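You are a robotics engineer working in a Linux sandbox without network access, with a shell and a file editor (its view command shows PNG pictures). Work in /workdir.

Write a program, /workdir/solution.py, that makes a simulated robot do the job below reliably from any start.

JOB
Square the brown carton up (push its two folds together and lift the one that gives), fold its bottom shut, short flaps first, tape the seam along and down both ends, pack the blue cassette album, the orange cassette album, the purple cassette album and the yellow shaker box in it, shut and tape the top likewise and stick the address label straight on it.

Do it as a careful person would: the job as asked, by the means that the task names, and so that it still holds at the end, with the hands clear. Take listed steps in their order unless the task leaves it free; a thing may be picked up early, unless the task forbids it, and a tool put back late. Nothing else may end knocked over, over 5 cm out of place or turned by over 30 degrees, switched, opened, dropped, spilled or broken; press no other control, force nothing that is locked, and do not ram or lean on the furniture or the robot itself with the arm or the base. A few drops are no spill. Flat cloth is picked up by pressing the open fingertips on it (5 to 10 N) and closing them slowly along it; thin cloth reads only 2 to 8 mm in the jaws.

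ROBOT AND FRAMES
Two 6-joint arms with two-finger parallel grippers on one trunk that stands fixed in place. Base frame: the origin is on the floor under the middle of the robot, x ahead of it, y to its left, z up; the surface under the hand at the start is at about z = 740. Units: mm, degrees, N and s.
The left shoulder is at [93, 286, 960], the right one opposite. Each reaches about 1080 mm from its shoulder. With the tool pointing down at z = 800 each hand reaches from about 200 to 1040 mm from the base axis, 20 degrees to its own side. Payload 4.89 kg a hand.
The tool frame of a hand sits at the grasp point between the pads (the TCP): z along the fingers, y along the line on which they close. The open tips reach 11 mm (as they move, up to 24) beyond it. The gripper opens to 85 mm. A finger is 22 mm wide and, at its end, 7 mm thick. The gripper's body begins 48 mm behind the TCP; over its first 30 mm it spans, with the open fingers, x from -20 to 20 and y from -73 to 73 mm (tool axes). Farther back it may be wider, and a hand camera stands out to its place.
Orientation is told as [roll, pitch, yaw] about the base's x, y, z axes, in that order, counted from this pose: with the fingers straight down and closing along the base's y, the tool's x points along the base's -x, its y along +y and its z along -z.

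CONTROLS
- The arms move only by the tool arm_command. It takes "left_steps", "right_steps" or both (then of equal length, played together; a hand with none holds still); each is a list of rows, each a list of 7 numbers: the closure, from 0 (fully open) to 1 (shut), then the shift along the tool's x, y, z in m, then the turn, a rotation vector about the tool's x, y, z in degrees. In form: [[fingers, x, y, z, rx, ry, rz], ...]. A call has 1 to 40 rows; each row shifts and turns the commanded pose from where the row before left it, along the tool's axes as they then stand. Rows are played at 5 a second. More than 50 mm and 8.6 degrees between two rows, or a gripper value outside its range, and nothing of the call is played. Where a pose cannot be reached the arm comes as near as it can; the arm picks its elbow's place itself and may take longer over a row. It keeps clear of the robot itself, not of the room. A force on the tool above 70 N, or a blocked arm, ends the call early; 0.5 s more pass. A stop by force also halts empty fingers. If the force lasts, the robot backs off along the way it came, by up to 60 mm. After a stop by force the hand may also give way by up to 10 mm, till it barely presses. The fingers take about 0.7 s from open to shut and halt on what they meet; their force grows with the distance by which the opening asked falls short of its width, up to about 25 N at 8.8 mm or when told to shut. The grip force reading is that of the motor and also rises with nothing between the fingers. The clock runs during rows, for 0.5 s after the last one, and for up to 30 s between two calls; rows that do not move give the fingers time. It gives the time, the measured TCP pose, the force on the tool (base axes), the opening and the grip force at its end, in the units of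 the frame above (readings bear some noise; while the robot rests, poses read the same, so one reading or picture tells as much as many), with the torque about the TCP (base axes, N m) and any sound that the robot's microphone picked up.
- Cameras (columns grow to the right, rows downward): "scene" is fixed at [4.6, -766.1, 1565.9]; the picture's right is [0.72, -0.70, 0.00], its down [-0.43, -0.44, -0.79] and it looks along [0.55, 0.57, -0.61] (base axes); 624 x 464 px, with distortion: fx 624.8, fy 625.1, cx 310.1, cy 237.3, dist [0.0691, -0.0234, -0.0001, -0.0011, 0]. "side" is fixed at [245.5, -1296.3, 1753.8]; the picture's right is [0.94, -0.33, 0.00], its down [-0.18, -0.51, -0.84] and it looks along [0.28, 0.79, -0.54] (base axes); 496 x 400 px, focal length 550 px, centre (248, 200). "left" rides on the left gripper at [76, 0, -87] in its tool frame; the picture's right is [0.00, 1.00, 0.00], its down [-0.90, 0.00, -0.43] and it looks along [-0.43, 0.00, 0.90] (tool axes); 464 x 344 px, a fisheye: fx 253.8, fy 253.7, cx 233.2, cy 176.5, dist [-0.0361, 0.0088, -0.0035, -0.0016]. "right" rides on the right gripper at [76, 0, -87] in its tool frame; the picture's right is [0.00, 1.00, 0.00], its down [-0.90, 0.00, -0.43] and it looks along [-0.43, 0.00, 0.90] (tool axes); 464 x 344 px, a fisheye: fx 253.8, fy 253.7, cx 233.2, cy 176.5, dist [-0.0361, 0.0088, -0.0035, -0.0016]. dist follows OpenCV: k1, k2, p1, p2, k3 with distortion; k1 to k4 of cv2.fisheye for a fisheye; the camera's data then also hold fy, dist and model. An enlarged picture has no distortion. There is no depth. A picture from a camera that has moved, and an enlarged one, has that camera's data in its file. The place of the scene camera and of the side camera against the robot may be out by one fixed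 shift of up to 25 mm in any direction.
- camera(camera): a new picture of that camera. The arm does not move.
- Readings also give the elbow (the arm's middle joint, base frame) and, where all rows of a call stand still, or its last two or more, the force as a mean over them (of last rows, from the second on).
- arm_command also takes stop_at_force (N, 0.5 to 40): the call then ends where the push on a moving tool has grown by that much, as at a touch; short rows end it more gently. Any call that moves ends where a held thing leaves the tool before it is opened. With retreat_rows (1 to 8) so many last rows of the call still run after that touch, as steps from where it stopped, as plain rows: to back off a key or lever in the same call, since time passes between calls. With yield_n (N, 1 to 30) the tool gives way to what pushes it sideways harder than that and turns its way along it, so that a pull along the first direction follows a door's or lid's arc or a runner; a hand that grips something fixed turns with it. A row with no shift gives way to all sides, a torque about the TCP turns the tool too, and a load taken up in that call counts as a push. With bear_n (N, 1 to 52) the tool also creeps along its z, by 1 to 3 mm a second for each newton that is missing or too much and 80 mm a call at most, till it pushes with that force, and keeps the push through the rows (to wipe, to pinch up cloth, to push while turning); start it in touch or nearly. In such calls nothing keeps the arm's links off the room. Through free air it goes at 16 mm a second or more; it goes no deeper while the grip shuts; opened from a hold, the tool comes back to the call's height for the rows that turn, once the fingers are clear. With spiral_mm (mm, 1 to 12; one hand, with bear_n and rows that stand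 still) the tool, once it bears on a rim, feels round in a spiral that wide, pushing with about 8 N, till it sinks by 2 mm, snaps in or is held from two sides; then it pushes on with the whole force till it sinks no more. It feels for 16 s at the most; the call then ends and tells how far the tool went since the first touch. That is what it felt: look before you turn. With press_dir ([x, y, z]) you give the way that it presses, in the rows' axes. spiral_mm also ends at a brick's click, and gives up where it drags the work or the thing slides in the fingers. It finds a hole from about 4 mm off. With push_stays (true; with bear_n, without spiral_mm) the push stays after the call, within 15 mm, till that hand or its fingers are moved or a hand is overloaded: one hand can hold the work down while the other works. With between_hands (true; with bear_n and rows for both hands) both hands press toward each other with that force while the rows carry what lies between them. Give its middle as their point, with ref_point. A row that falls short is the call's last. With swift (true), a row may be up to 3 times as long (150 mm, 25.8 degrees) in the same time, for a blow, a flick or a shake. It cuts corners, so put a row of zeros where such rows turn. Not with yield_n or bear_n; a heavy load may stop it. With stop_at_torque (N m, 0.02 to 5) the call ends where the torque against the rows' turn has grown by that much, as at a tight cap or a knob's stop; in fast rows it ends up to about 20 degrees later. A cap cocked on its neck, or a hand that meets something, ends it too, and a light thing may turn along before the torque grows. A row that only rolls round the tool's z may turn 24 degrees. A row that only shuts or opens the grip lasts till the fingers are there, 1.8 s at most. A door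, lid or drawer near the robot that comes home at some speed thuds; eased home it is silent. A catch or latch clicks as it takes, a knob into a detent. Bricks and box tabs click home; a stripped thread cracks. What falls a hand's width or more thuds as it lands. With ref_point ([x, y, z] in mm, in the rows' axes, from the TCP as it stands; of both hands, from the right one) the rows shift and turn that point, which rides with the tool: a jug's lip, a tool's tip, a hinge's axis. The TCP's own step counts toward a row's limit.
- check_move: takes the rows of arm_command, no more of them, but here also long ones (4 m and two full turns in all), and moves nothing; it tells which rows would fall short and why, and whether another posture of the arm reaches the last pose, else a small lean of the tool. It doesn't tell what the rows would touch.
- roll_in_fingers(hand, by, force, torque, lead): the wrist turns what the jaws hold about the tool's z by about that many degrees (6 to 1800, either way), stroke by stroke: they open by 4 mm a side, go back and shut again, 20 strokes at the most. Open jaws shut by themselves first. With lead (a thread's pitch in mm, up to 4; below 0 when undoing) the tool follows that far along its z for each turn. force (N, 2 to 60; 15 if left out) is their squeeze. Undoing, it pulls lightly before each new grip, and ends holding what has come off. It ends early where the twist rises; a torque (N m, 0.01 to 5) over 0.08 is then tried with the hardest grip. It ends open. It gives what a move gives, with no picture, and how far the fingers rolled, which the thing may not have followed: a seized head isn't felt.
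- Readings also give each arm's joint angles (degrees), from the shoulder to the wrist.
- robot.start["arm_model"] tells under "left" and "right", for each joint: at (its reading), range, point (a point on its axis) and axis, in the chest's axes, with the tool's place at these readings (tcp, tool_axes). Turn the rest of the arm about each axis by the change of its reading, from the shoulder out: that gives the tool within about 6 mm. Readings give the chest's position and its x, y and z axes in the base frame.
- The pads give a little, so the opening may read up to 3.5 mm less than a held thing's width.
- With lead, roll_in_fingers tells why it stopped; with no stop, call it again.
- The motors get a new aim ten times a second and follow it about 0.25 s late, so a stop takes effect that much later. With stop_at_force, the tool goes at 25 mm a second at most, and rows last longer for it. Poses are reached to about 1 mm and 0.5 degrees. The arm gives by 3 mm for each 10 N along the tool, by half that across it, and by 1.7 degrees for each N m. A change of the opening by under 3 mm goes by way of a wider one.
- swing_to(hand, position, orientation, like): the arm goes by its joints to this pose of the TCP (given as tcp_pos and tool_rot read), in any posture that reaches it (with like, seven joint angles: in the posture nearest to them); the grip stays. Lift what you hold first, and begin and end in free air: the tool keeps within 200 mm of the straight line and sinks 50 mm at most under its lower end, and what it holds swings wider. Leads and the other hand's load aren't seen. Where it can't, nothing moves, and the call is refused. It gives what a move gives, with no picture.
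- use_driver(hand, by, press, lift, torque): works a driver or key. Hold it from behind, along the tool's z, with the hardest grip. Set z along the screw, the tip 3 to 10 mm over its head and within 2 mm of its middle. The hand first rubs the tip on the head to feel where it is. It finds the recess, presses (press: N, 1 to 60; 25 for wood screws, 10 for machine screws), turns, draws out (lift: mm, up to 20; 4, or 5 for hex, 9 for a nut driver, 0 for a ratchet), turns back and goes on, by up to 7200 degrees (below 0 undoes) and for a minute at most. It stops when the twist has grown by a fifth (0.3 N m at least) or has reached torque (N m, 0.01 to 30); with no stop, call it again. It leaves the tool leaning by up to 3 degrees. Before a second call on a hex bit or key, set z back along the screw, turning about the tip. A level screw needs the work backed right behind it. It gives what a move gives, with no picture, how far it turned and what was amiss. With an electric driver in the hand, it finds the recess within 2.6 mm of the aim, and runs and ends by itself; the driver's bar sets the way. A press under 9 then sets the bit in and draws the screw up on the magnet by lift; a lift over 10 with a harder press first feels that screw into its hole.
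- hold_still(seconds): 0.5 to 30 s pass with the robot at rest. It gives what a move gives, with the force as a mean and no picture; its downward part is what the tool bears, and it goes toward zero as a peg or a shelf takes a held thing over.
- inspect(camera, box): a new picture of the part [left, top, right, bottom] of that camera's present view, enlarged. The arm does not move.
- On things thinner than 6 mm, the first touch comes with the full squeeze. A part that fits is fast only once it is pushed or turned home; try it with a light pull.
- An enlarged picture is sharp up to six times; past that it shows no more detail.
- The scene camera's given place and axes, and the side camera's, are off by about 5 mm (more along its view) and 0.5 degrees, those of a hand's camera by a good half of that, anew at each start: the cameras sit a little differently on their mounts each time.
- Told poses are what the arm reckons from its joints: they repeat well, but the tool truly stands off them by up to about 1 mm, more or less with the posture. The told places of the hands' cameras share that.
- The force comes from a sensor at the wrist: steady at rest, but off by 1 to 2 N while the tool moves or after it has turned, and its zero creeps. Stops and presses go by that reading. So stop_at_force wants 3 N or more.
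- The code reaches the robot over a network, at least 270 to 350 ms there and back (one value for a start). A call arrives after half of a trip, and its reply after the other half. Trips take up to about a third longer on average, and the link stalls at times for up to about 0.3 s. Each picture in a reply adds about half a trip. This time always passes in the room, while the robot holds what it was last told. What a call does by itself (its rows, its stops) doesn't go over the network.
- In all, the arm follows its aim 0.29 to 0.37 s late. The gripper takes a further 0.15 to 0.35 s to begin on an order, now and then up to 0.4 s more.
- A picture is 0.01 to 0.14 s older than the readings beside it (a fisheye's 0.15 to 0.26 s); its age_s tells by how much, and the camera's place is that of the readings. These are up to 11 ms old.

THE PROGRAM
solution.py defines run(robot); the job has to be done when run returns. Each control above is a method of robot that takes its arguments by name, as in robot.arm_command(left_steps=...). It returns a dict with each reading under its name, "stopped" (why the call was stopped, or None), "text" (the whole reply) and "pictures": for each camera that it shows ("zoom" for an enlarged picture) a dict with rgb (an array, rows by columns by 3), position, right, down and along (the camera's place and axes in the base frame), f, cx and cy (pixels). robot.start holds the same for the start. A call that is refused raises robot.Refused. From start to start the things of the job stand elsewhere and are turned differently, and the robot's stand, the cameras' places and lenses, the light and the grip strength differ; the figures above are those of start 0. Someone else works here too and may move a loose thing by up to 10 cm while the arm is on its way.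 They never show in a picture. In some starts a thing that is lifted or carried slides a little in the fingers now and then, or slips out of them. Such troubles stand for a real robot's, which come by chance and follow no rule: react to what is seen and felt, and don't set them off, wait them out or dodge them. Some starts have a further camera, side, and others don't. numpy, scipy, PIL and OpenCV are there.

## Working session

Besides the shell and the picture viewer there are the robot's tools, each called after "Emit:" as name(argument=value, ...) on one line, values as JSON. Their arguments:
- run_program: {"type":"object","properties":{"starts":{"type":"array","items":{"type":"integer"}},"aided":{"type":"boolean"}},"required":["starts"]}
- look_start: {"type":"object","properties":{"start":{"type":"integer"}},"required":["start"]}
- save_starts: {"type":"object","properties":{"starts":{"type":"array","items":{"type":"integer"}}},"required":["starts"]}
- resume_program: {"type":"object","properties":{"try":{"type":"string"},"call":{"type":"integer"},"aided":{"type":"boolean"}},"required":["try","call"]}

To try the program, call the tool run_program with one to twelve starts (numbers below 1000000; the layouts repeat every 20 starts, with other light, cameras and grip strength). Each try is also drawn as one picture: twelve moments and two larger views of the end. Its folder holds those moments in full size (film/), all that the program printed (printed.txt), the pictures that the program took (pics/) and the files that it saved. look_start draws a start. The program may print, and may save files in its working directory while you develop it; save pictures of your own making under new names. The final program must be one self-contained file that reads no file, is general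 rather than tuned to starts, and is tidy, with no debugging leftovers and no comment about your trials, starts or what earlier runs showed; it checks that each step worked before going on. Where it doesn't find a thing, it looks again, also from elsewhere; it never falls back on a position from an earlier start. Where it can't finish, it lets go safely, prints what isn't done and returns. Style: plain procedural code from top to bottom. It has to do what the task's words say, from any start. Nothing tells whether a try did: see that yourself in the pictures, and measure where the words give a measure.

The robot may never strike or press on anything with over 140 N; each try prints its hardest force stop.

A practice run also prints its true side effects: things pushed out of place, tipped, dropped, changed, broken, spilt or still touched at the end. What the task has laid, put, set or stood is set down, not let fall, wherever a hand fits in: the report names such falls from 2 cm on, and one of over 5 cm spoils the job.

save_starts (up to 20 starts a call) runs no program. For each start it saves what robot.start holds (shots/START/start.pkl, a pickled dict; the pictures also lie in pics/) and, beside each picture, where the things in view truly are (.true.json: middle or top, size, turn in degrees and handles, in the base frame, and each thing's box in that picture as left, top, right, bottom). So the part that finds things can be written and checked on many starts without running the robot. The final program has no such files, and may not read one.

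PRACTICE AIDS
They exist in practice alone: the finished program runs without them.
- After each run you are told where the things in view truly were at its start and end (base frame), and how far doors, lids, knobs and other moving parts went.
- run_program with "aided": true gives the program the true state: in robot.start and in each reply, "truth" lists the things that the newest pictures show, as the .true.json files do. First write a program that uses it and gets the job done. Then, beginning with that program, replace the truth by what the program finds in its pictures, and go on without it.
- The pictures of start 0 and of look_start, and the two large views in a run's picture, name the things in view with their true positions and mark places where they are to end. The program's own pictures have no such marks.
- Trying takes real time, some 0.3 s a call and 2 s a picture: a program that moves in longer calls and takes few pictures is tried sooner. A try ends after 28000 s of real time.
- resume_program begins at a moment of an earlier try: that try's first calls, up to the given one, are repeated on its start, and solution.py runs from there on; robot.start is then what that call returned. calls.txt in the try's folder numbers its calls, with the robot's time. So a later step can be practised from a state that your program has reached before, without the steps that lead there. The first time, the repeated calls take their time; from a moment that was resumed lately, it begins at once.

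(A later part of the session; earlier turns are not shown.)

Emit:
run_program(starts=[21,27,28,31,37,39,20,24,26], aided=true)

```text
start 21: the program ran to its end; ended at 110 s after 48 calls; force stops 0; side effects: none; picture: runs/045_start21/film.png
truly, at the start (base frame, mm): brown carton middle [501.0, -4.0, 742.0], turned -105.0 degrees; blue cassette album middle [499.0, 251.0, 780.0], turned -78.0 degrees; brown carton inside top [460.0, 7.0, 821.0], turned -105.0 degrees; orange cassette album middle [571.0, 269.0, 780.0], turned -76.0 degrees; purple cassette album middle [642.0, 287.0, 780.0], turned -74.0 degrees; yellow shaker box middle [426.0, 222.0, 778.0], turned -72.0 degrees; address label middle [420.0, -386.0, 819.0], turned -93.0 degrees; brown carton back top flap middle [544.0, -177.0, 751.0], turned to 0.0 degrees (shut 90.0, open 0.0); brown carton back wall middle [460.0, -153.0, 751.0], turned to 178.0 degrees (shut 90.0, open 0.0); brown carton right top flap middle [531.0, -212.0, 744.0], turned to -0.0 degrees (shut 90.0, open 0.0); red patch plug middle [738.0, 429.0, 751.0], turned -90.0 degrees; brown carton right wall middle [450.0, -190.0, 744.0], turned to 2.0 degrees (shut 90.0, open 0.0); red patch plug middle [738.0, 469.0, 751.0], turned -90.0 degrees; brown carton front top flap middle [585.0, -27.0, 742.0], turned to 0.0 degrees (shut 90.0, open 0.0); green patch plug middle [738.0, 511.0, 751.0], turned -90.0 degrees; carton leaflet middle [814.0, -132.0, 873.0], turned -96.0 degrees
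truly, at the end (base frame, mm): brown carton middle [525.0, -34.0, 742.0], turned -110.0 degrees; blue cassette album middle [499.0, 251.0, 780.0], turned -78.0 degrees; brown carton inside top [485.0, -20.0, 821.0], turned -110.0 degrees; orange cassette album middle [571.0, 269.0, 780.0], turned -76.0 degrees; purple cassette album middle [642.0, 287.0, 780.0], turned -74.0 degrees; yellow shaker box middle [426.0, 222.0, 778.0], turned -72.0 degrees; address label middle [420.0, -386.0, 819.0], turned -93.0 degrees; brown carton left bottom flap middle [474.0, 71.0, 813.0], turned to 0.0 degrees (shut 90.0, open 0.0); brown carton right bottom flap middle [394.0, -148.0, 812.0], turned to -0.0 degrees (shut 90.0, open 0.0); brown carton back bottom flap middle [418.0, -71.0, 883.0], turned to 0.0 degrees (shut 90.0, open 0.0); brown carton front bottom flap middle [442.0, -4.0, 742.0], turned to -0.0 degrees (shut 90.0, open 0.0); brown carton left wall middle [552.0, 42.0, 813.0], turned to 62.7 degrees (shut 90.0, open 0.0); brown carton right wall middle [473.0, -177.0, 812.0], turned to 62.7 degrees (shut 90.0, open 0.0); brown carton back wall middle [500.0, -101.0, 883.0], turned to 117.3 degrees (shut 90.0, open 0.0); brown carton left top flap middle [631.0, 14.0, 813.0], turned to 0.0 degrees (shut 90.0, open 0.0); brown carton right top flap middle [551.0, -205.0, 812.0], turned to 0.0 degrees (shut 90.0, open 0.0)
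truly, parts that move: brown carton back top flap turns from 90 (shut) to 0 (open) degrees: 0 at the start, 0 to 0 on the way, 0 at the end; brown carton back wall turns from 90 (shut) to 0 (open) degrees: 178 at the start, 59.2 to 178 on the way, 117.3 at the end; brown carton right top flap turns from 90 (shut) to 0 (open) degrees: -0 at the start, -0 to -0 on the way, 0 at the end; brown carton right wall turns from 90 (shut) to 0 (open) degrees: 2 at the start, 2 to 120.8 on the way, 62.7 at the end; brown carton front top flap turns from 90 (shut) to 0 (open) degrees: 0 at the start, 0 to 0.1 on the way, 0.1 at the end; brown carton left wall turns from 90 (shut) to 0 (open) degrees: 2 at the start, 2 to 120.8 on the way, 62.7 at the end; brown carton left bottom flap turns from 90 (shut) to 0 (open) degrees: 0 at the start, 0 to 0 on the way, 0 at the end; brown carton left top flap turns from 90 (shut) to 0 (open) degrees: 0 at the start, 0 to 0 on the way, 0 at the end
FAIL after call 48 RuntimeError('the left arm fell short of its aim') ['run:1189', 'stand_up:711', 'travel:212', 'move:178']
calls 48 clock 109.3

start 27: the program ran to its end; ended at 879 s after 343 calls; force stops 0; side effects: none; picture: runs/045_start27/film.png
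truly, at the start (base frame, mm): brown carton middle [681.0, 222.0, 742.0], turned -75.0 degrees; blue cassette album middle [836.0, 476.0, 780.0], turned -100.0 degrees; brown carton inside top [640.0, 211.0, 821.0], turned -75.0 degrees; orange cassette album middle [909.0, 465.0, 780.0], turned -98.0 degrees; purple cassette album middle [982.0, 455.0, 780.0], turned -96.0 degrees; yellow shaker box middle [757.0, 477.0, 778.0], turned -94.0 degrees; address label middle [637.0, -171.0, 819.0], turned -89.0 degrees; label feeder middle [663.0, -171.0, 781.0], turned -89.0 degrees; brown carton back bottom flap middle [636.0, 50.0, 751.0], turned to 0.0 degrees (shut 90.0, open 0.0); brown carton right bottom flap middle [650.0, 15.0, 744.0], turned to -0.0 degrees (shut 90.0, open 0.0); brown carton left bottom flap middle [590.0, 237.0, 748.0], turned to 0.0 degrees (shut 90.0, open 0.0); brown carton back wall middle [721.0, 73.0, 751.0], turned to 178.0 degrees (shut 90.0, open 0.0); brown carton right wall middle [731.0, 36.0, 744.0], turned to 2.0 degrees (shut 90.0, open 0.0); brown carton left wall middle [671.0, 259.0, 748.0], turned to 2.0 degrees (shut 90.0, open 0.0); brown carton front bottom flap middle [596.0, 200.0, 742.0], turned to 0.0 degrees (shut 90.0, open 0.0); packing tray middle [723.0, -242.0, 744.0], turned -89.0 degrees
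truly, at the end (base frame, mm): brown carton middle [588.0, 23.0, 790.0], turned 152.0 degrees; blue cassette album middle [696.0, 44.0, 783.0], turned -118.0 degrees; brown carton inside top [625.0, 93.0, 748.0], turned 152.0 degrees; orange cassette album middle [543.0, 126.0, 783.0], turned -118.0 degrees; purple cassette album middle [602.0, 92.0, 781.0], turned 61.0 degrees; yellow shaker box middle [653.0, 78.0, 780.0], turned -29.0 degrees; address label middle [609.0, 59.0, 840.0], turned -118.0 degrees; brown carton right top flap middle [558.0, 129.0, 834.0], turned to 89.7 degrees (shut 90.0, open 0.0); brown carton back top flap middle [646.0, 127.0, 838.0], turned to 89.8 degrees (shut 90.0, open 0.0); brown carton right wall middle [523.0, 148.0, 790.0], turned to 90.9 degrees (shut 90.0, open 0.0); red tape gun middle [714.0, -307.0, 773.0], turned 4.0 degrees; brown carton back wall middle [665.0, 162.0, 790.0], turned to 89.1 degrees (shut 90.0, open 0.0); label feeder middle [663.0, -171.0, 781.0], turned -89.0 degrees; brown carton front top flap middle [607.0, 58.0, 838.0], turned to 89.8 degrees (shut 90.0, open 0.0); packing tray middle [723.0, -242.0, 744.0], turned -89.0 degrees
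truly, parts that move: brown carton back bottom flap turns from 90 (shut) to 0 (open) degrees: 0 at the start, 0 to 90.3 on the way, 90 at the end; brown carton right bottom flap turns from 90 (shut) to 0 (open) degrees: -0 at the start, -0.2 to 90.9 on the way, 89.7 at the end; brown carton left bottom flap turns from 90 (shut) to 0 (open) degrees: 0 at the start, -0.5 to 91.1 on the way, 89.7 at the end; brown carton back wall turns from 90 (shut) to 0 (open) degrees: 178 at the start, 59.2 to 178 on the way, 89.1 at the end; brown carton right wall turns from 90 (shut) to 0 (open) degrees: 2 at the start, 2 to 120.8 on the way, 90.9 at the end; brown carton left wall turns from 90 (shut) to 0 (open) degrees: 2 at the start, 2 to 120.8 on the way, 90.9 at the end; brown carton front bottom flap turns from 90 (shut) to 0 (open) degrees: 0 at the start, -6.3 to 90.3 on the way, 90 at the end; brown carton left top flap turns from 90 (shut) to 0 (open) degrees: 0 at the start, 0 to 91.3 on the way, 89.7 at the end
calls 343 clock 878.5

start 28: the program ran to its end; ended at 490 s after 205 calls; force stops 0; side effects: to carton left is still touched; to carton left top is still touched; to carton right top is still touched; to carton front top is still touched; picture: runs/045_start28/film.png
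truly, at the start (base frame, mm): brown carton middle [469.0, 172.0, 742.0], turned -86.0 degrees; blue cassette album middle [558.0, 432.0, 780.0], turned 64.0 degrees; brown carton inside top [427.0, 169.0, 821.0], turned -86.0 degrees; orange cassette album middle [491.0, 462.0, 780.0], turned 66.0 degrees; purple cassette album middle [423.0, 492.0, 780.0], turned 68.0 degrees; yellow shaker box middle [634.0, 410.0, 778.0], turned 70.0 degrees; address label middle [407.0, -173.0, 819.0], turned -90.0 degrees; order tray middle [522.0, 448.0, 746.0], turned 66.0 degrees; brown carton back wall middle [481.0, 18.0, 751.0], turned to 178.0 degrees (shut 90.0, open 0.0); brown carton back bottom flap middle [393.0, 11.0, 751.0], turned to 0.0 degrees (shut 90.0, open 0.0); brown carton back top flap middle [568.0, 25.0, 751.0], turned to 0.0 degrees (shut 90.0, open 0.0); brown carton left wall middle [466.0, 210.0, 748.0], turned to 2.0 degrees (shut 90.0, open 0.0); brown carton front bottom flap middle [381.0, 166.0, 742.0], turned to 0.0 degrees (shut 90.0, open 0.0); brown carton left bottom flap middle [382.0, 203.0, 748.0], turned to 0.0 degrees (shut 90.0, open 0.0); brown carton front top flap middle [556.0, 179.0, 742.0], turned to 0.0 degrees (shut 90.0, open 0.0); brown carton left top flap middle [549.0, 216.0, 748.0], turned to 0.0 degrees (shut 90.0, open 0.0)
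truly, at the end (base frame, mm): brown carton middle [607.0, 67.0, 905.0], turned 178.0 degrees; blue cassette album middle [558.0, 432.0, 780.0], turned 64.0 degrees; brown carton inside top [602.0, 80.0, 816.0], turned 178.0 degrees; orange cassette album middle [491.0, 462.0, 780.0], turned 66.0 degrees; purple cassette album middle [423.0, 492.0, 780.0], turned 68.0 degrees; yellow shaker box middle [634.0, 410.0, 778.0], turned 70.0 degrees; address label middle [407.0, -173.0, 819.0], turned -90.0 degrees; brown carton right top flap middle [497.0, 186.0, 898.0], turned to 2.5 degrees (shut 90.0, open 0.0); brown carton left top flap middle [732.0, 176.0, 882.0], turned to -5.3 degrees (shut 90.0, open 0.0); brown carton left wall middle [722.0, 109.0, 833.0], turned to 90.8 degrees (shut 90.0, open 0.0); brown carton front top flap middle [611.0, 144.0, 924.0], turned to 49.9 degrees (shut 90.0, open 0.0); brown carton right wall middle [489.0, 119.0, 848.0], turned to 90.7 degrees (shut 90.0, open 0.0); brown carton left bottom flap middle [680.0, 74.0, 808.0], turned to 87.6 degrees (shut 90.0, open 0.0); brown carton back top flap middle [611.0, 231.0, 829.0], turned to 0.7 degrees (shut 90.0, open 0.0); carton leaflet middle [822.0, 67.0, 873.0], turned -87.0 degrees; brown carton right bottom flap middle [525.0, 80.0, 819.0], turned to 87.2 degrees (shut 90.0, open 0.0)
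truly, parts that move: brown carton back wall turns from 90 (shut) to 0 (open) degrees: 178 at the start, 59.1 to 178 on the way, 90.2 at the end; brown carton back bottom flap turns from 90 (shut) to 0 (open) degrees: 0 at the start, -1.4 to 90.4 on the way, 55.2 at the end; brown carton back top flap turns from 90 (shut) to 0 (open) degrees: 0 at the start, 0 to 3.9 on the way, 0.7 at the end; brown carton left wall turns from 90 (shut) to 0 (open) degrees: 2 at the start, 2 to 120.9 on the way, 90.8 at the end; brown carton front bottom flap turns from 90 (shut) to 0 (open) degrees: 0 at the start, -6.6 to 90 on the way, 45.5 at the end; brown carton left bottom flap turns from 90 (shut) to 0 (open) degrees: 0 at the start, -0.4 to 98.6 on the way, 87.6 at the end; brown carton front top flap turns from 90 (shut) to 0 (open) degrees: 0 at the start, -0.1 to 49.9 on the way, 49.9 at the end; brown carton left top flap turns from 90 (shut) to 0 (open) degrees: 0 at the start, -5.3 to 0.6 on the way, -5.3 at the end
FAIL after call 205 RuntimeError('the short flaps are not in the fingers') ['run:1193', 'pack:1110', 'bring_to:806', 'carry_by_flaps:732', 'pinch_flaps:690', 'require:93']
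calls 205 clock 489.4

start 31: the program ran to its end; ended at 913 s after 367 calls; force stops 0; side effects: none; picture: runs/045_start31/film.png
truly, at the start (base frame, mm): brown carton middle [520.0, 128.0, 742.0], turned -90.0 degrees; blue cassette album middle [558.0, 403.0, 780.0], turned -9.0 degrees; brown carton inside top [477.0, 128.0, 821.0], turned -90.0 degrees; orange cassette album middle [567.0, 477.0, 780.0], turned -7.0 degrees; purple cassette album middle [576.0, 550.0, 780.0], turned -5.0 degrees; yellow shaker box middle [559.0, 325.0, 778.0], turned -3.0 degrees; address label middle [475.0, -221.0, 819.0], turned -88.0 degrees; brown carton back wall middle [520.0, -27.0, 751.0], turned to 178.0 degrees (shut 90.0, open 0.0); brown carton back top flap middle [607.0, -27.0, 751.0], turned to 0.0 degrees (shut 90.0, open 0.0); brown carton front top flap middle [607.0, 128.0, 742.0], turned to 0.0 degrees (shut 90.0, open 0.0); brown carton back bottom flap middle [432.0, -27.0, 751.0], turned to 0.0 degrees (shut 90.0, open 0.0); brown carton left wall middle [520.0, 166.0, 748.0], turned to 2.0 degrees (shut 90.0, open 0.0); brown carton left top flap middle [603.0, 166.0, 748.0], turned to 0.0 degrees (shut 90.0, open 0.0); brown carton front bottom flap middle [432.0, 128.0, 742.0], turned to 0.0 degrees (shut 90.0, open 0.0); brown carton left bottom flap middle [436.0, 166.0, 748.0], turned to 0.0 degrees (shut 90.0, open 0.0); label feeder middle [501.0, -220.0, 781.0], turned -88.0 degrees
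truly, at the end (base frame, mm): brown carton middle [512.0, -9.0, 790.0], turned 152.0 degrees; blue cassette album middle [615.0, 12.0, 783.0], turned -118.0 degrees; brown carton inside top [549.0, 61.0, 748.0], turned 152.0 degrees; orange cassette album middle [464.0, 95.0, 783.0], turned 63.0 degrees; purple cassette album middle [521.0, 62.0, 781.0], turned 63.0 degrees; yellow shaker box middle [573.0, 50.0, 780.0], turned 63.0 degrees; address label middle [530.0, 29.0, 840.0], turned -117.0 degrees; red tape gun middle [560.0, -364.0, 773.0], turned 2.0 degrees; order tray middle [563.0, 443.0, 746.0], turned -7.0 degrees; label feeder middle [501.0, -220.0, 781.0], turned -88.0 degrees; packing tray middle [562.0, -290.0, 744.0], turned -88.0 degrees; brown carton back top flap middle [564.0, 99.0, 838.0], turned to 89.8 degrees (shut 90.0, open 0.0); brown carton right top flap middle [480.0, 99.0, 834.0], turned to 89.7 degrees (shut 90.0, open 0.0); brown carton back wall middle [583.0, 134.0, 790.0], turned to 91.6 degrees (shut 90.0, open 0.0); brown carton right wall middle [444.0, 117.0, 790.0], turned to 88.4 degrees (shut 90.0, open 0.0); purple patch plug middle [788.0, -479.0, 751.0], turned -90.0 degrees
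truly, parts that move: brown carton back wall turns from 90 (shut) to 0 (open) degrees: 178 at the start, 59 to 178 on the way, 91.6 at the end; brown carton back top flap turns from 90 (shut) to 0 (open) degrees: 0 at the start, -0.2 to 90.3 on the way, 89.8 at the end; brown carton front top flap turns from 90 (shut) to 0 (open) degrees: 0 at the start, -0.4 to 90.3 on the way, 89.9 at the end; brown carton back bottom flap turns from 90 (shut) to 0 (open) degrees: 0 at the start, -1.3 to 90 on the way, 90 at the end; brown carton left wall turns from 90 (shut) to 0 (open) degrees: 2 at the start, 2 to 121 on the way, 88.4 at the end; brown carton left top flap turns from 90 (shut) to 0 (open) degrees: 0 at the start, -0.2 to 90.1 on the way, 89.7 at the end; brown carton front bottom flap turns from 90 (shut) to 0 (open) degrees: 0 at the start, -7 to 90 on the way, 90 at the end; brown carton left bottom flap turns from 90 (shut) to 0 (open) degrees: 0 at the start, -0.2 to 89.7 on the way, 89.7 at the end
calls 367 clock 912.7

start 37: the program ran to its end; ended at 205 s after 95 calls; force stops 0; side effects: none; picture: runs/045_start37/film.png
truly, at the start (base frame, mm): brown carton middle [520.0, 178.0, 742.0], turned -90.0 degrees; blue cassette album middle [608.0, 402.0, 780.0], turned 89.0 degrees; brown carton inside top [477.0, 178.0, 821.0], turned -90.0 degrees; orange cassette album middle [534.0, 402.0, 780.0], turned 91.0 degrees; purple cassette album middle [460.0, 401.0, 780.0], turned 93.0 degrees; yellow shaker box middle [686.0, 413.0, 778.0], turned 95.0 degrees; address label middle [474.0, -188.0, 819.0], turned -90.0 degrees; brown carton back bottom flap middle [432.0, 23.0, 751.0], turned to 0.0 degrees (shut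 90.0, open 0.0); brown carton back wall middle [520.0, 23.0, 751.0], turned to 178.0 degrees (shut 90.0, open 0.0); order tray middle [568.0, 402.0, 746.0], turned 91.0 degrees; brown carton right bottom flap middle [436.0, -15.0, 744.0], turned to -0.0 degrees (shut 90.0, open 0.0); brown carton right wall middle [520.0, -15.0, 744.0], turned to 2.0 degrees (shut 90.0, open 0.0); brown carton back top flap middle [607.0, 23.0, 751.0], turned to 0.0 degrees (shut 90.0, open 0.0); label feeder middle [500.0, -188.0, 781.0], turned -90.0 degrees; brown carton right top flap middle [603.0, -15.0, 744.0], turned to -0.0 degrees (shut 90.0, open 0.0); brown carton front bottom flap middle [432.0, 178.0, 742.0], turned to 0.0 degrees (shut 90.0, open 0.0)
truly, at the end (base frame, mm): brown carton middle [523.0, 176.0, 742.0], turned -92.0 degrees; blue cassette album middle [608.0, 402.0, 780.0], turned 89.0 degrees; brown carton inside top [481.0, 177.0, 821.0], turned -92.0 degrees; orange cassette album middle [534.0, 402.0, 780.0], turned 91.0 degrees; purple cassette album middle [460.0, 401.0, 780.0], turned 93.0 degrees; yellow shaker box middle [686.0, 413.0, 778.0], turned 95.0 degrees; address label middle [474.0, -188.0, 819.0], turned -90.0 degrees; label feeder middle [500.0, -188.0, 781.0], turned -90.0 degrees; brown carton left wall middle [524.0, 213.0, 748.0], turned to 2.0 degrees (shut 90.0, open 0.0); brown carton right wall middle [517.0, -17.0, 744.0], turned to 2.0 degrees (shut 90.0, open 0.0); order tray middle [568.0, 402.0, 746.0], turned 91.0 degrees; brown carton left top flap middle [608.0, 211.0, 748.0], turned to 0.0 degrees (shut 90.0, open 0.0); brown carton left bottom flap middle [441.0, 216.0, 748.0], turned to 0.0 degrees (shut 90.0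, open 0.0); brown carton back wall middle [518.0, 21.0, 751.0], turned to 178.0 degrees (shut 90.0, open 0.0); brown carton right bottom flap middle [433.0, -14.0, 744.0], turned to -0.0 degrees (shut 90.0, open 0.0); brown carton right top flap middle [600.0, -19.0, 744.0], turned to -0.0 degrees (shut 90.0, open 0.0)
truly, parts that move: brown carton back bottom flap turns from 90 (shut) to 0 (open) degrees: 0 at the start, 0 to 0 on the way, 0 at the end; brown carton back wall turns from 90 (shut) to 0 (open) degrees: 178 at the start, 178 to 178 on the way, 178 at the end; brown carton right bottom flap turns from 90 (shut) to 0 (open) degrees: -0 at the start, -0 to -0 on the way, -0 at the end; brown carton right wall turns from 90 (shut) to 0 (open) degrees: 2 at the start, 2 to 2 on the way, 2 at the end; brown carton back top flap turns from 90 (shut) to 0 (open) degrees: 0 at the start, 0 to 0 on the way, 0 at the end; brown carton right top flap turns from 90 (shut) to 0 (open) degrees: -0 at the start, -0 to -0 on the way, -0 at the end; brown carton front bottom flap turns from 90 (shut) to 0 (open) degrees: 0 at the start, 0 to 0 on the way, 0 at the end; brown carton left top flap turns from 90 (shut) to 0 (open) degrees: 0 at the start, 0 to 0 on the way, 0 at the end
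FAIL after call 95 RuntimeError('the carton would not open') ['run:1187', 'square_up:677']
calls 95 clock 204.4

start 39: the program ran to its end; ended at 916 s after 371 calls; force stops 0; side effects: none; picture: runs/045_start39/film.png
truly, at the start (base frame, mm): brown carton middle [467.0, 188.0, 742.0], turned -71.0 degrees; blue cassette album middle [486.0, 550.0, 780.0], turned -169.0 degrees; brown carton inside top [427.0, 175.0, 821.0], turned -71.0 degrees; orange cassette album middle [504.0, 478.0, 780.0], turned -167.0 degrees; purple cassette album middle [521.0, 406.0, 780.0], turned -165.0 degrees; yellow shaker box middle [459.0, 624.0, 778.0], turned -163.0 degrees; address label middle [415.0, -183.0, 819.0], turned -90.0 degrees; brown carton back bottom flap middle [435.0, 13.0, 751.0], turned to 0.0 degrees (shut 90.0, open 0.0); brown carton front bottom flap middle [384.0, 160.0, 742.0], turned to 0.0 degrees (shut 90.0, open 0.0); brown carton right bottom flap middle [452.0, -21.0, 744.0], turned to -0.0 degrees (shut 90.0, open 0.0); brown carton back wall middle [518.0, 42.0, 751.0], turned to 178.0 degrees (shut 90.0, open 0.0); brown carton left bottom flap middle [376.0, 196.0, 748.0], turned to 0.0 degrees (shut 90.0, open 0.0); order tray middle [496.0, 511.0, 746.0], turned -167.0 degrees; brown carton right wall middle [531.0, 6.0, 744.0], turned to 2.0 degrees (shut 90.0, open 0.0); brown carton left wall middle [455.0, 224.0, 748.0], turned to 2.0 degrees (shut 90.0, open 0.0); label feeder middle [441.0, -183.0, 781.0], turned -90.0 degrees
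truly, at the end (base frame, mm): brown carton middle [521.0, -3.0, 790.0], turned 153.0 degrees; blue cassette album middle [627.0, 20.0, 783.0], turned -118.0 degrees; brown carton inside top [557.0, 68.0, 748.0], turned 153.0 degrees; orange cassette album middle [473.0, 99.0, 783.0], turned -117.0 degrees; purple cassette album middle [531.0, 71.0, 781.0], turned -116.0 degrees; yellow shaker box middle [582.0, 56.0, 780.0], turned -26.0 degrees; address label middle [540.0, 35.0, 840.0], turned -118.0 degrees; red tape gun middle [495.0, -318.0, 773.0], turned 0.0 degrees; order tray middle [496.0, 511.0, 746.0], turned -167.0 degrees; packing tray middle [503.0, -249.0, 744.0], turned -91.0 degrees; brown carton back top flap middle [573.0, 105.0, 838.0], turned to 89.7 degrees (shut 90.0, open 0.0); brown carton right top flap middle [487.0, 104.0, 834.0], turned to 89.7 degrees (shut 90.0, open 0.0); label feeder middle [445.0, -175.0, 781.0], turned -91.0 degrees; brown carton back wall middle [590.0, 140.0, 790.0], turned to 91.3 degrees (shut 90.0, open 0.0); purple patch plug middle [738.0, -429.0, 751.0], turned -90.0 degrees; purple patch plug middle [738.0, -470.0, 751.0], turned -90.0 degrees
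truly, parts that move: brown carton back bottom flap turns from 90 (shut) to 0 (open) degrees: 0 at the start, 0 to 90 on the way, 90 at the end; brown carton front bottom flap turns from 90 (shut) to 0 (open) degrees: 0 at the start, -6.5 to 90 on the way, 90 at the end; brown carton right bottom flap turns from 90 (shut) to 0 (open) degrees: -0 at the start, -0.2 to 89.7 on the way, 89.7 at the end; brown carton back wall turns from 90 (shut) to 0 (open) degrees: 178 at the start, 59 to 178 on the way, 91.3 at the end; brown carton left bottom flap turns from 90 (shut) to 0 (open) degrees: 0 at the start, -0.1 to 89.7 on the way, 89.7 at the end; brown carton right wall turns from 90 (shut) to 0 (open) degrees: 2 at the start, 2 to 121 on the way, 88.7 at the end; brown carton left wall turns from 90 (shut) to 0 (open) degrees: 2 at the start, 2 to 121 on the way, 88.7 at the end; brown carton left top flap turns from 90 (shut) to 0 (open) degrees: 0 at the start, -1.5 to 92 on the way, 89.7 at the end
calls 371 clock 916.1

start 20: the program ran to its end; ended at 870 s after 346 calls; force stops 0; side effects: none; picture: runs/045_start20/film.png
truly, at the start (base frame, mm): brown carton middle [713.0, 32.0, 742.0], turned -109.0 degrees; blue cassette album middle [702.0, 277.0, 780.0], turned -88.0 degrees; brown carton inside top [673.0, 45.0, 821.0], turned -109.0 degrees; orange cassette album middle [776.0, 283.0, 780.0], turned -86.0 degrees; purple cassette album middle [850.0, 289.0, 780.0], turned -84.0 degrees; yellow shaker box middle [625.0, 261.0, 778.0], turned -82.0 degrees; address label middle [624.0, -338.0, 819.0], turned -90.0 degrees; brown carton back bottom flap middle [580.0, -87.0, 751.0], turned to 0.0 degrees (shut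 90.0, open 0.0); brown carton right bottom flap middle [571.0, -124.0, 744.0], turned to -0.0 degrees (shut 90.0, open 0.0); brown carton right wall middle [651.0, -151.0, 744.0], turned to 2.0 degrees (shut 90.0, open 0.0); brown carton back wall middle [663.0, -115.0, 751.0], turned to 178.0 degrees (shut 90.0, open 0.0); label feeder middle [650.0, -338.0, 781.0], turned -90.0 degrees; brown carton right top flap middle [730.0, -178.0, 744.0], turned to -0.0 degrees (shut 90.0, open 0.0); brown carton back top flap middle [746.0, -143.0, 751.0], turned to 0.0 degrees (shut 90.0, open 0.0); brown carton front bottom flap middle [630.0, 60.0, 742.0], turned to 0.0 degrees (shut 90.0, open 0.0); brown carton left bottom flap middle [645.0, 94.0, 748.0], turned to 0.0 degrees (shut 90.0, open 0.0)
truly, at the end (base frame, mm): brown carton middle [594.0, -70.0, 790.0], turned 152.0 degrees; blue cassette album middle [702.0, -49.0, 783.0], turned -118.0 degrees; brown carton inside top [631.0, -1.0, 748.0], turned 152.0 degrees; orange cassette album middle [552.0, 31.0, 783.0], turned -117.0 degrees; purple cassette album middle [609.0, 2.0, 781.0], turned -117.0 degrees; yellow shaker box middle [659.0, -14.0, 780.0], turned -27.0 degrees; address label middle [613.0, -35.0, 840.0], turned -117.0 degrees; label feeder middle [650.0, -338.0, 781.0], turned -90.0 degrees; red tape gun middle [700.0, -479.0, 773.0], turned -1.0 degrees; packing tray middle [709.0, -410.0, 744.0], turned -90.0 degrees; order tray middle [742.0, 280.0, 746.0], turned -86.0 degrees; brown carton right top flap middle [562.0, 37.0, 834.0], turned to 89.7 degrees (shut 90.0, open 0.0)
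truly, parts that move: brown carton back bottom flap turns from 90 (shut) to 0 (open) degrees: 0 at the start, -0.7 to 90.3 on the way, 90 at the end; brown carton right bottom flap turns from 90 (shut) to 0 (open) degrees: -0 at the start, -0.5 to 91.6 on the way, 89.7 at the end; brown carton right wall turns from 90 (shut) to 0 (open) degrees: 2 at the start, 2 to 120.3 on the way, 88.9 at the end; brown carton back wall turns from 90 (shut) to 0 (open) degrees: 178 at the start, 59.7 to 178 on the way, 91.1 at the end; brown carton right top flap turns from 90 (shut) to 0 (open) degrees: -0 at the start, -0 to 90.5 on the way, 89.7 at the end; brown carton back top flap turns from 90 (shut) to 0 (open) degrees: 0 at the start, -1 to 90.3 on the way, 89.8 at the end; brown carton front bottom flap turns from 90 (shut) to 0 (open) degrees: 0 at the start, -6.3 to 90.3 on the way, 90 at the end; brown carton left bottom flap turns from 90 (shut) to 0 (open) degrees: 0 at the start, -0.5 to 91.2 on the way, 89.7 at the end
calls 346 clock 870.0

start 24: the program ran to its end; ended at 920 s after 364 calls; force stops 0; side effects: none; picture: runs/045_start24/film.png
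truly, at the start (base frame, mm): brown carton middle [628.0, 69.0, 742.0], turned -94.0 degrees; blue cassette album middle [639.0, 325.0, 780.0], turned -83.0 degrees; brown carton inside top [586.0, 72.0, 821.0], turned -94.0 degrees; orange cassette album middle [712.0, 336.0, 780.0], turned -81.0 degrees; purple cassette album middle [785.0, 348.0, 780.0], turned -79.0 degrees; yellow shaker box middle [563.0, 303.0, 778.0], turned -77.0 degrees; address label middle [559.0, -272.0, 819.0], turned -92.0 degrees; brown carton back wall middle [617.0, -85.0, 751.0], turned to 178.0 degrees (shut 90.0, open 0.0); brown carton back bottom flap middle [530.0, -80.0, 751.0], turned to 0.0 degrees (shut 90.0, open 0.0); brown carton back top flap middle [705.0, -91.0, 751.0], turned to 0.0 degrees (shut 90.0, open 0.0); label feeder middle [585.0, -273.0, 781.0], turned -92.0 degrees; order tray middle [678.0, 331.0, 746.0], turned -81.0 degrees; brown carton front bottom flap middle [540.0, 75.0, 742.0], turned to 0.0 degrees (shut 90.0, open 0.0); brown carton front top flap middle [715.0, 63.0, 742.0], turned to 0.0 degrees (shut 90.0, open 0.0); brown carton left wall middle [630.0, 107.0, 748.0], turned to 2.0 degrees (shut 90.0, open 0.0); brown carton left bottom flap middle [547.0, 112.0, 748.0], turned to 0.0 degrees (shut 90.0, open 0.0)
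truly, at the end (base frame, mm): brown carton middle [596.0, -60.0, 790.0], turned 152.0 degrees; blue cassette album middle [699.0, -38.0, 783.0], turned -118.0 degrees; brown carton inside top [633.0, 10.0, 748.0], turned 152.0 degrees; orange cassette album middle [549.0, 41.0, 783.0], turned -117.0 degrees; purple cassette album middle [606.0, 14.0, 781.0], turned -116.0 degrees; yellow shaker box middle [658.0, 0.0, 780.0], turned -26.0 degrees; address label middle [613.0, -21.0, 840.0], turned -117.0 degrees; label feeder middle [585.0, -273.0, 781.0], turned -92.0 degrees; red tape gun middle [635.0, -413.0, 773.0], turned -1.0 degrees; packing tray middle [642.0, -347.0, 744.0], turned -92.0 degrees; order tray middle [678.0, 331.0, 746.0], turned -81.0 degrees; brown carton right top flap middle [562.0, 48.0, 834.0], turned to 89.7 degrees (shut 90.0, open 0.0); brown carton right wall middle [527.0, 66.0, 790.0], turned to 88.0 degrees (shut 90.0, open 0.0)
truly, parts that move: brown carton back wall turns from 90 (shut) to 0 (open) degrees: 178 at the start, 59.4 to 178 on the way, 92 at the end; brown carton back bottom flap turns from 90 (shut) to 0 (open) degrees: 0 at the start, 0 to 90.1 on the way, 90 at the end; brown carton back top flap turns from 90 (shut) to 0 (open) degrees: 0 at the start, -2.2 to 90.4 on the way, 89.7 at the end; brown carton front bottom flap turns from 90 (shut) to 0 (open) degrees: 0 at the start, -5.5 to 90 on the way, 90 at the end; brown carton front top flap turns from 90 (shut) to 0 (open) degrees: 0 at the start, 0 to 90.3 on the way, 89.8 at the end; brown carton left wall turns from 90 (shut) to 0 (open) degrees: 2 at the start, 2 to 120.6 on the way, 88 at the end; brown carton left bottom flap turns from 90 (shut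) to 0 (open) degrees: 0 at the start, 0 to 89.8 on the way, 89.7 at the end; brown carton left top flap turns from 90 (shut) to 0 (open) degrees: 0 at the start, -0.3 to 91.7 on the way, 89.7 at the end
calls 364 clock 919.6

start 26: the program ran to its end; ended at 110 s after 49 calls; force stops 0; side effects: none; picture: runs/045_start26/film.png
truly, at the start (base frame, mm): brown carton middle [620.0, 26.0, 742.0], turned -82.0 degrees; blue cassette album middle [678.0, 311.0, 780.0], turned 106.0 degrees; brown carton inside top [578.0, 19.0, 821.0], turned -82.0 degrees; orange cassette album middle [608.0, 289.0, 780.0], turned 108.0 degrees; purple cassette album middle [537.0, 266.0, 780.0], turned 110.0 degrees; yellow shaker box middle [750.0, 344.0, 778.0], turned 112.0 degrees; address label middle [572.0, -324.0, 819.0], turned -88.0 degrees; brown carton back bottom flap middle [556.0, -140.0, 751.0], turned to 0.0 degrees (shut 90.0, open 0.0); order tray middle [640.0, 299.0, 746.0], turned 108.0 degrees; brown carton back wall middle [642.0, -128.0, 751.0], turned to 178.0 degrees (shut 90.0, open 0.0); label feeder middle [598.0, -323.0, 781.0], turned -88.0 degrees; brown carton right wall middle [648.0, -165.0, 744.0], turned to 2.0 degrees (shut 90.0, open 0.0); brown carton front bottom flap middle [533.0, 13.0, 742.0], turned to 0.0 degrees (shut 90.0, open 0.0); brown carton back top flap middle [729.0, -115.0, 751.0], turned to 0.0 degrees (shut 90.0, open 0.0); brown carton right top flap middle [730.0, -153.0, 744.0], turned to -0.0 degrees (shut 90.0, open 0.0); brown carton left bottom flap middle [531.0, 51.0, 748.0], turned to 0.0 degrees (shut 90.0, open 0.0)
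truly, at the end (base frame, mm): brown carton middle [644.0, 18.0, 742.0], turned -73.0 degrees; blue cassette album middle [678.0, 311.0, 780.0], turned 106.0 degrees; brown carton inside top [603.0, 6.0, 821.0], turned -73.0 degrees; orange cassette album middle [608.0, 289.0, 780.0], turned 108.0 degrees; purple cassette album middle [537.0, 266.0, 780.0], turned 110.0 degrees; yellow shaker box middle [750.0, 344.0, 778.0], turned 112.0 degrees; address label middle [572.0, -324.0, 819.0], turned -88.0 degrees; brown carton back bottom flap middle [579.0, -72.0, 885.0], turned to 0.0 degrees (shut 90.0, open 0.0); brown carton left bottom flap middle [540.0, 74.0, 814.0], turned to 0.0 degrees (shut 90.0, open 0.0); brown carton right bottom flap middle [606.0, -150.0, 812.0], turned to 0.0 degrees (shut 90.0, open 0.0); brown carton back wall middle [663.0, -47.0, 885.0], turned to 116.2 degrees (shut 90.0, open 0.0); brown carton left wall middle [620.0, 97.0, 814.0], turned to 63.8 degrees (shut 90.0, open 0.0); brown carton right wall middle [687.0, -126.0, 812.0], turned to 63.8 degrees (shut 90.0, open 0.0); label feeder middle [598.0, -323.0, 781.0], turned -88.0 degrees; brown carton front bottom flap middle [560.0, -7.0, 742.0], turned to 0.0 degrees (shut 90.0, open 0.0); brown carton back top flap middle [747.0, -22.0, 885.0], turned to 0.0 degrees (shut 90.0, open 0.0)
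truly, parts that move: brown carton back bottom flap turns from 90 (shut) to 0 (open) degrees: 0 at the start, 0 to 0 on the way, 0 at the end; brown carton back wall turns from 90 (shut) to 0 (open) degrees: 178 at the start, 59.1 to 178 on the way, 116.2 at the end; brown carton right wall turns from 90 (shut) to 0 (open) degrees: 2 at the start, 2 to 120.9 on the way, 63.8 at the end; brown carton front bottom flap turns from 90 (shut) to 0 (open) degrees: 0 at the start, 0 to 0.1 on the way, 0 at the end; brown carton back top flap turns from 90 (shut) to 0 (open) degrees: 0 at the start, 0 to 0 on the way, 0 at the end; brown carton right top flap turns from 90 (shut) to 0 (open) degrees: -0 at the start, -0 to -0 on the way, 0 at the end; brown carton left bottom flap turns from 90 (shut) to 0 (open) degrees: 0 at the start, 0 to 0 on the way, 0 at the end; brown carton left top flap turns from 90 (shut) to 0 (open) degrees: 0 at the start, 0 to 0 on the way, 0 at the end
FAIL after call 49 RuntimeError('the left arm fell short of its aim') ['run:1189', 'stand_up:711', 'travel:212', 'move:178']
calls 49 clock 110.1
```

```bash
cd /workdir; for s in 21 26; do echo == $s; tail -7 runs/045_start$s/log.txt | cut -c1-260; done; echo == 37; sed -n '/^2[2-9] /,/^43 /p' runs/045_start37/log.txt | grep -v " pic " | cut -c1-200 | head -34; echo == 28; grep -E "LOC (shut|tape|open [bt])|GRASP|heard|stopped" runs/045_start28/log.txt | cut -c1-170
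```

```text
== 21
46 pic left square_up:674
47 pic right square_up:674
   LOC flat carton NONE [448.3 -67.5] -110.7 s0.25 q0.24  
   LOC opened carton ok [ 499.9 -100.6] -109.9 s0.65 q0.96  bb0 bt0 bw117 lb0 lt0 lw63 rb-0 rt0 rw63
   WORK_PLACE (array([550.,   0., 740.]), array([-0.9,  0.5,  0. ]))
== after call 47 line 1189 ['stand_up:711']
48 109s stand_up:711 l[390  74 900] F[ 2.8 -0.4  2.2] o51.2 r[ 310 -146  915] F[ 1.6  2.6 -5.4] o51.2 right hand out of reach, approached as far as the arm can: row 16 (row 16: the arm would meet the robot's body; short by 18.0 mm and 0.0 degrees)
== 26
47 pic left square_up:674
48 pic right square_up:674
   LOC flat carton NONE [721.2 -19.6] -71.7 s0.38 q0.27 err [54.7 36. ] 1.3 
   LOC opened carton ok [662.1 -47.8] -73.2 s0.67 q0.89 err [-0.9 -0.8] -0.2 bb0 bt0 bw116 lb0 lt0 lw64 rb0 rt0 rw64
   WORK_PLACE (array([630.,   0., 740.]), array([-0.9,  0.5,  0. ]))
== after call 48 line 1189 ['stand_up:711']
49 110s stand_up:711 l[471  27 980] F[ 2.5 -3.9 -1.8] o51.1 r[ 516 -194  971] F[ 1.  -3.2 -4.1] o51.1 left hand out of reach, approached as far as the arm can: row 13 (row 13: the arm would meet the robot's body; short by 23.0 mm and 6.0 degrees)
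== 37
   LOC flat carton ok [519.2 100.2] -90.3 s0.79 q0.82 err [-0.8 -0.8] -0.3 
   ROOMY_PLACE (array([519.2, 100.2, 748. ]), array([-0., -1.,  0.]))
25 49s open_carton:644<square_up:672 l[520 308 787] F[ 2.8  2.7 -1.5] o50.4 r[ 518 -108  787] F[-1.1 -3.2  0.1] o50.4
   LOC flat carton NONE [546.8 226.2] -85.0 s0.14 q0.09 err [ 26.8 125.2] 5.0 
   LOC flat carton NONE [528.4 103.6] -90.3 s0.16 q0.15 err [8.4 2.6] -0.3 
28 52s open_carton:646<square_up:672 l[520 308 772] F[0.3 0.1 0.4] o50.4 r[ 518 -109  770] F[-0.1  0.2  0.3] o50.4 stopped in row 7 (left hand): the force on the tool changed by as much as was asked; 
29 55s open_carton:651<square_up:672 l[520 309 902] F[ 0.1 -0.3 -1.3] o50.4 r[ 518 -108  901] F[-0.6  0.2 -0.5] o50.4
30 60s find_flat:601<square_up:665 l[574 270 935] F[-3.  -2.6  1. ] o85.3 r[571 -68 936] F[0.7 3.  0.2] o85.3
   LOC flat carton ok [519.5 100.2] -90.4 s0.81 q0.83  
   ROOMY_PLACE (array([519.5, 100.2, 748. ]), array([-0., -1.,  0.]))
34 70s open_carton:644<square_up:672 l[521 309 787] F[-0.5 -0.1  0. ] o50.4 r[ 518 -108  787] F[-0.4 -0.1  0.5] o50.4
   LOC flat carton NONE [542.  221.6] -87.2 s0.14 q0.20 err [ 22.  120.6] 2.8 
   LOC flat carton NONE [528.6 103.2] -90.1 s0.16 q0.15 err [8.6 2.2] -0.1 
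37 73s open_carton:646<square_up:672 l[522 309 773] F[-0.5 -0.2  2.3] o50.4 r[ 518 -108  770] F[ 0.6  0.1 -0.4] o50.4 stopped in row 7 (left hand): the force on the tool changed by as much as was aske
38 76s open_carton:651<square_up:672 l[520 309 902] F[-0.2 -0.3 -0.6] o50.4 r[ 517 -109  900] F[ 0.4  0.1 -0.8] o50.4
39 81s find_flat:601<square_up:665 l[572 270 936] F[-3.1 -2.9  1.1] o85.3 r[571 -70 936] F[ 1.8  3.1 -0.1] o85.3
   LOC flat carton ok [519.5 100.4] -90.4 s0.82 q0.81  
   ROOMY_PLACE (array([519.5,  97.4, 748. ]), array([-0., -1.,  0.]))
43 90s slide_flat:614<square_up:668 l[521 220 785] F[-0.1 -0.3 -0.4] o85.3 r[518 -20 785] F[0.5 0.1 0.1] o85.3
== 28
   LOC tape gun ok [ 393.7 -331.6] 1.0 s0.53 q0.83 err [ 0.7 -3.6] 1.0 
   LOC open bottom ok [545.7  70.5] 91.2 s0.73 q0.73 err [-1.8  2. ] 0.2 bb-1 bt0 bw91 fb-1 lb-0 lw89 rb-0 rw89
   LOC open bottom ok [551.7  69.7] 151.6 s0.78 q0.76 err [ 0.7 -1.3] -0.4 bb-1 bt0 bw90 fb-1 lb-0 lw90 rb0 rw90
   LOC shut bottom ok [544.8  73.2] 151.5 s0.66 q0.78 err [-1.2  0.2] -0.5 bb87 bt2 bw90 fb90 ft2 lb90 lt0 lw90 rb90
   LOC tape gun ok [ 393.9 -328.2] 0.3 s0.73 q0.91  
   LOC tape gun ok [ 393.3 -328.2] 0.4 s0.39 q0.84 err [ 0.3 -0.2] 0.4 
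   GRASP [49.5  0.  -2. ] tau 30.4 true u 49.1 w 1.3 tau 30.0
103 264s stroke:916<tape_seam:944 r[ 673    6 1059] F[ 7.3 -6.5 -8.5] o22.4 heard: rip
104 266s stroke:916<tape_seam:944 r[ 674    5 1096] F[ 5.6 -6.2 -9.2] o22.4 heard: rip
   GRASP [ 60.1   0.  -36.7] tau -16.6 true u 48.6 w 1.5 tau 30.1
107 274s stroke:912<tape_seam:947 r[ 650   59 1112] F[ 0.9 -2.6 -7. ] o22.0 heard: snap
123 295s steady:930<tape_seam:948 l[468 116 954] F[ 1.4 -1.1  3.6] o85.2 stopped in row 5 (left hand): the held thing left the tool; the commanded pose is now the measure
   GRASP [52.4  0.   0.3] tau 7.1 true u 53.3 w 6.2 tau 5.1
   GRASP [48.6  0.   0.2] tau 16.2 true u 48.8 w 4.7 tau 15.3
155 351s tape:988 l[575 128 955] F[ 0.8  0.5 -0.3] o84.8 stopped in row 4 (left hand): the held thing left the tool; the commanded pose is now the measured one
   GRASP [48.9  0.   3.4] tau 15.8 true u 49.3 w 5.3 tau 16.1
   LOC shut bottom ok [557.9  81.7] 143.4 s0.49 q0.74 err [-1.1  0.2] -0.6 bb53 bw88 fb45 lb89 lt0 lw92 rb88 rt0 rw92
   LOC shut bottom ok [559.2  80.1] 143.8 s0.70 q0.77 err [ 0.2 -1.4] -0.2 bb53 bt1 bw88 fb45 lb89 lt0 lw92 rb88 rw92
   LOC open top NONE [596.2 157.8] 63.4 s0.42 q0.38 err [12.7 26.3] 0.4 bt1 fb46 ft-0 lb87 lt1 lw90 rb87 rt0 rw90
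   LOC open top ok [578.7 114.9] 154.8 s0.42 q0.60 err [ -4.8 -16.6] 1.8 bt1 fb46 ft-0 lb87 lt1 lw90 rb87 rt0 rw90
   LOC open top NONE [583.9 154.3] 178.3 s0.40 q0.35 err [ 0.4 22.8] 25.3 bt1 bw90 fb46 ft-0 lb87 lt1 lw90 rt0 rw90
   LOC open top NONE [604.6 172.1] 153.8 s0.50 q0.53  bt1 ft-0 lt1 rt0
   LOC open top NONE [597.3 152.7] 152.8 s0.47 q0.42 err [13.8 21.2] -0.2 fb46 ft-0 lt1 lw90 rt0 rw90
   LOC open top NONE [589.4 145.1] 153.5 s0.48 q0.53  bt1 ft-0 lt1 rb87 rt0 rw90
   LOC open top ok [607.3 168. ] 153.9 s0.55 q0.60  ft-0
   LOC open top ok [610.8 171.9] 154.8 s0.39 q0.62 err [27.3 40.4] 1.8 bt1 bw90 ft-0 lb87 lt1 lw90 rb87 rt0 rw90
```

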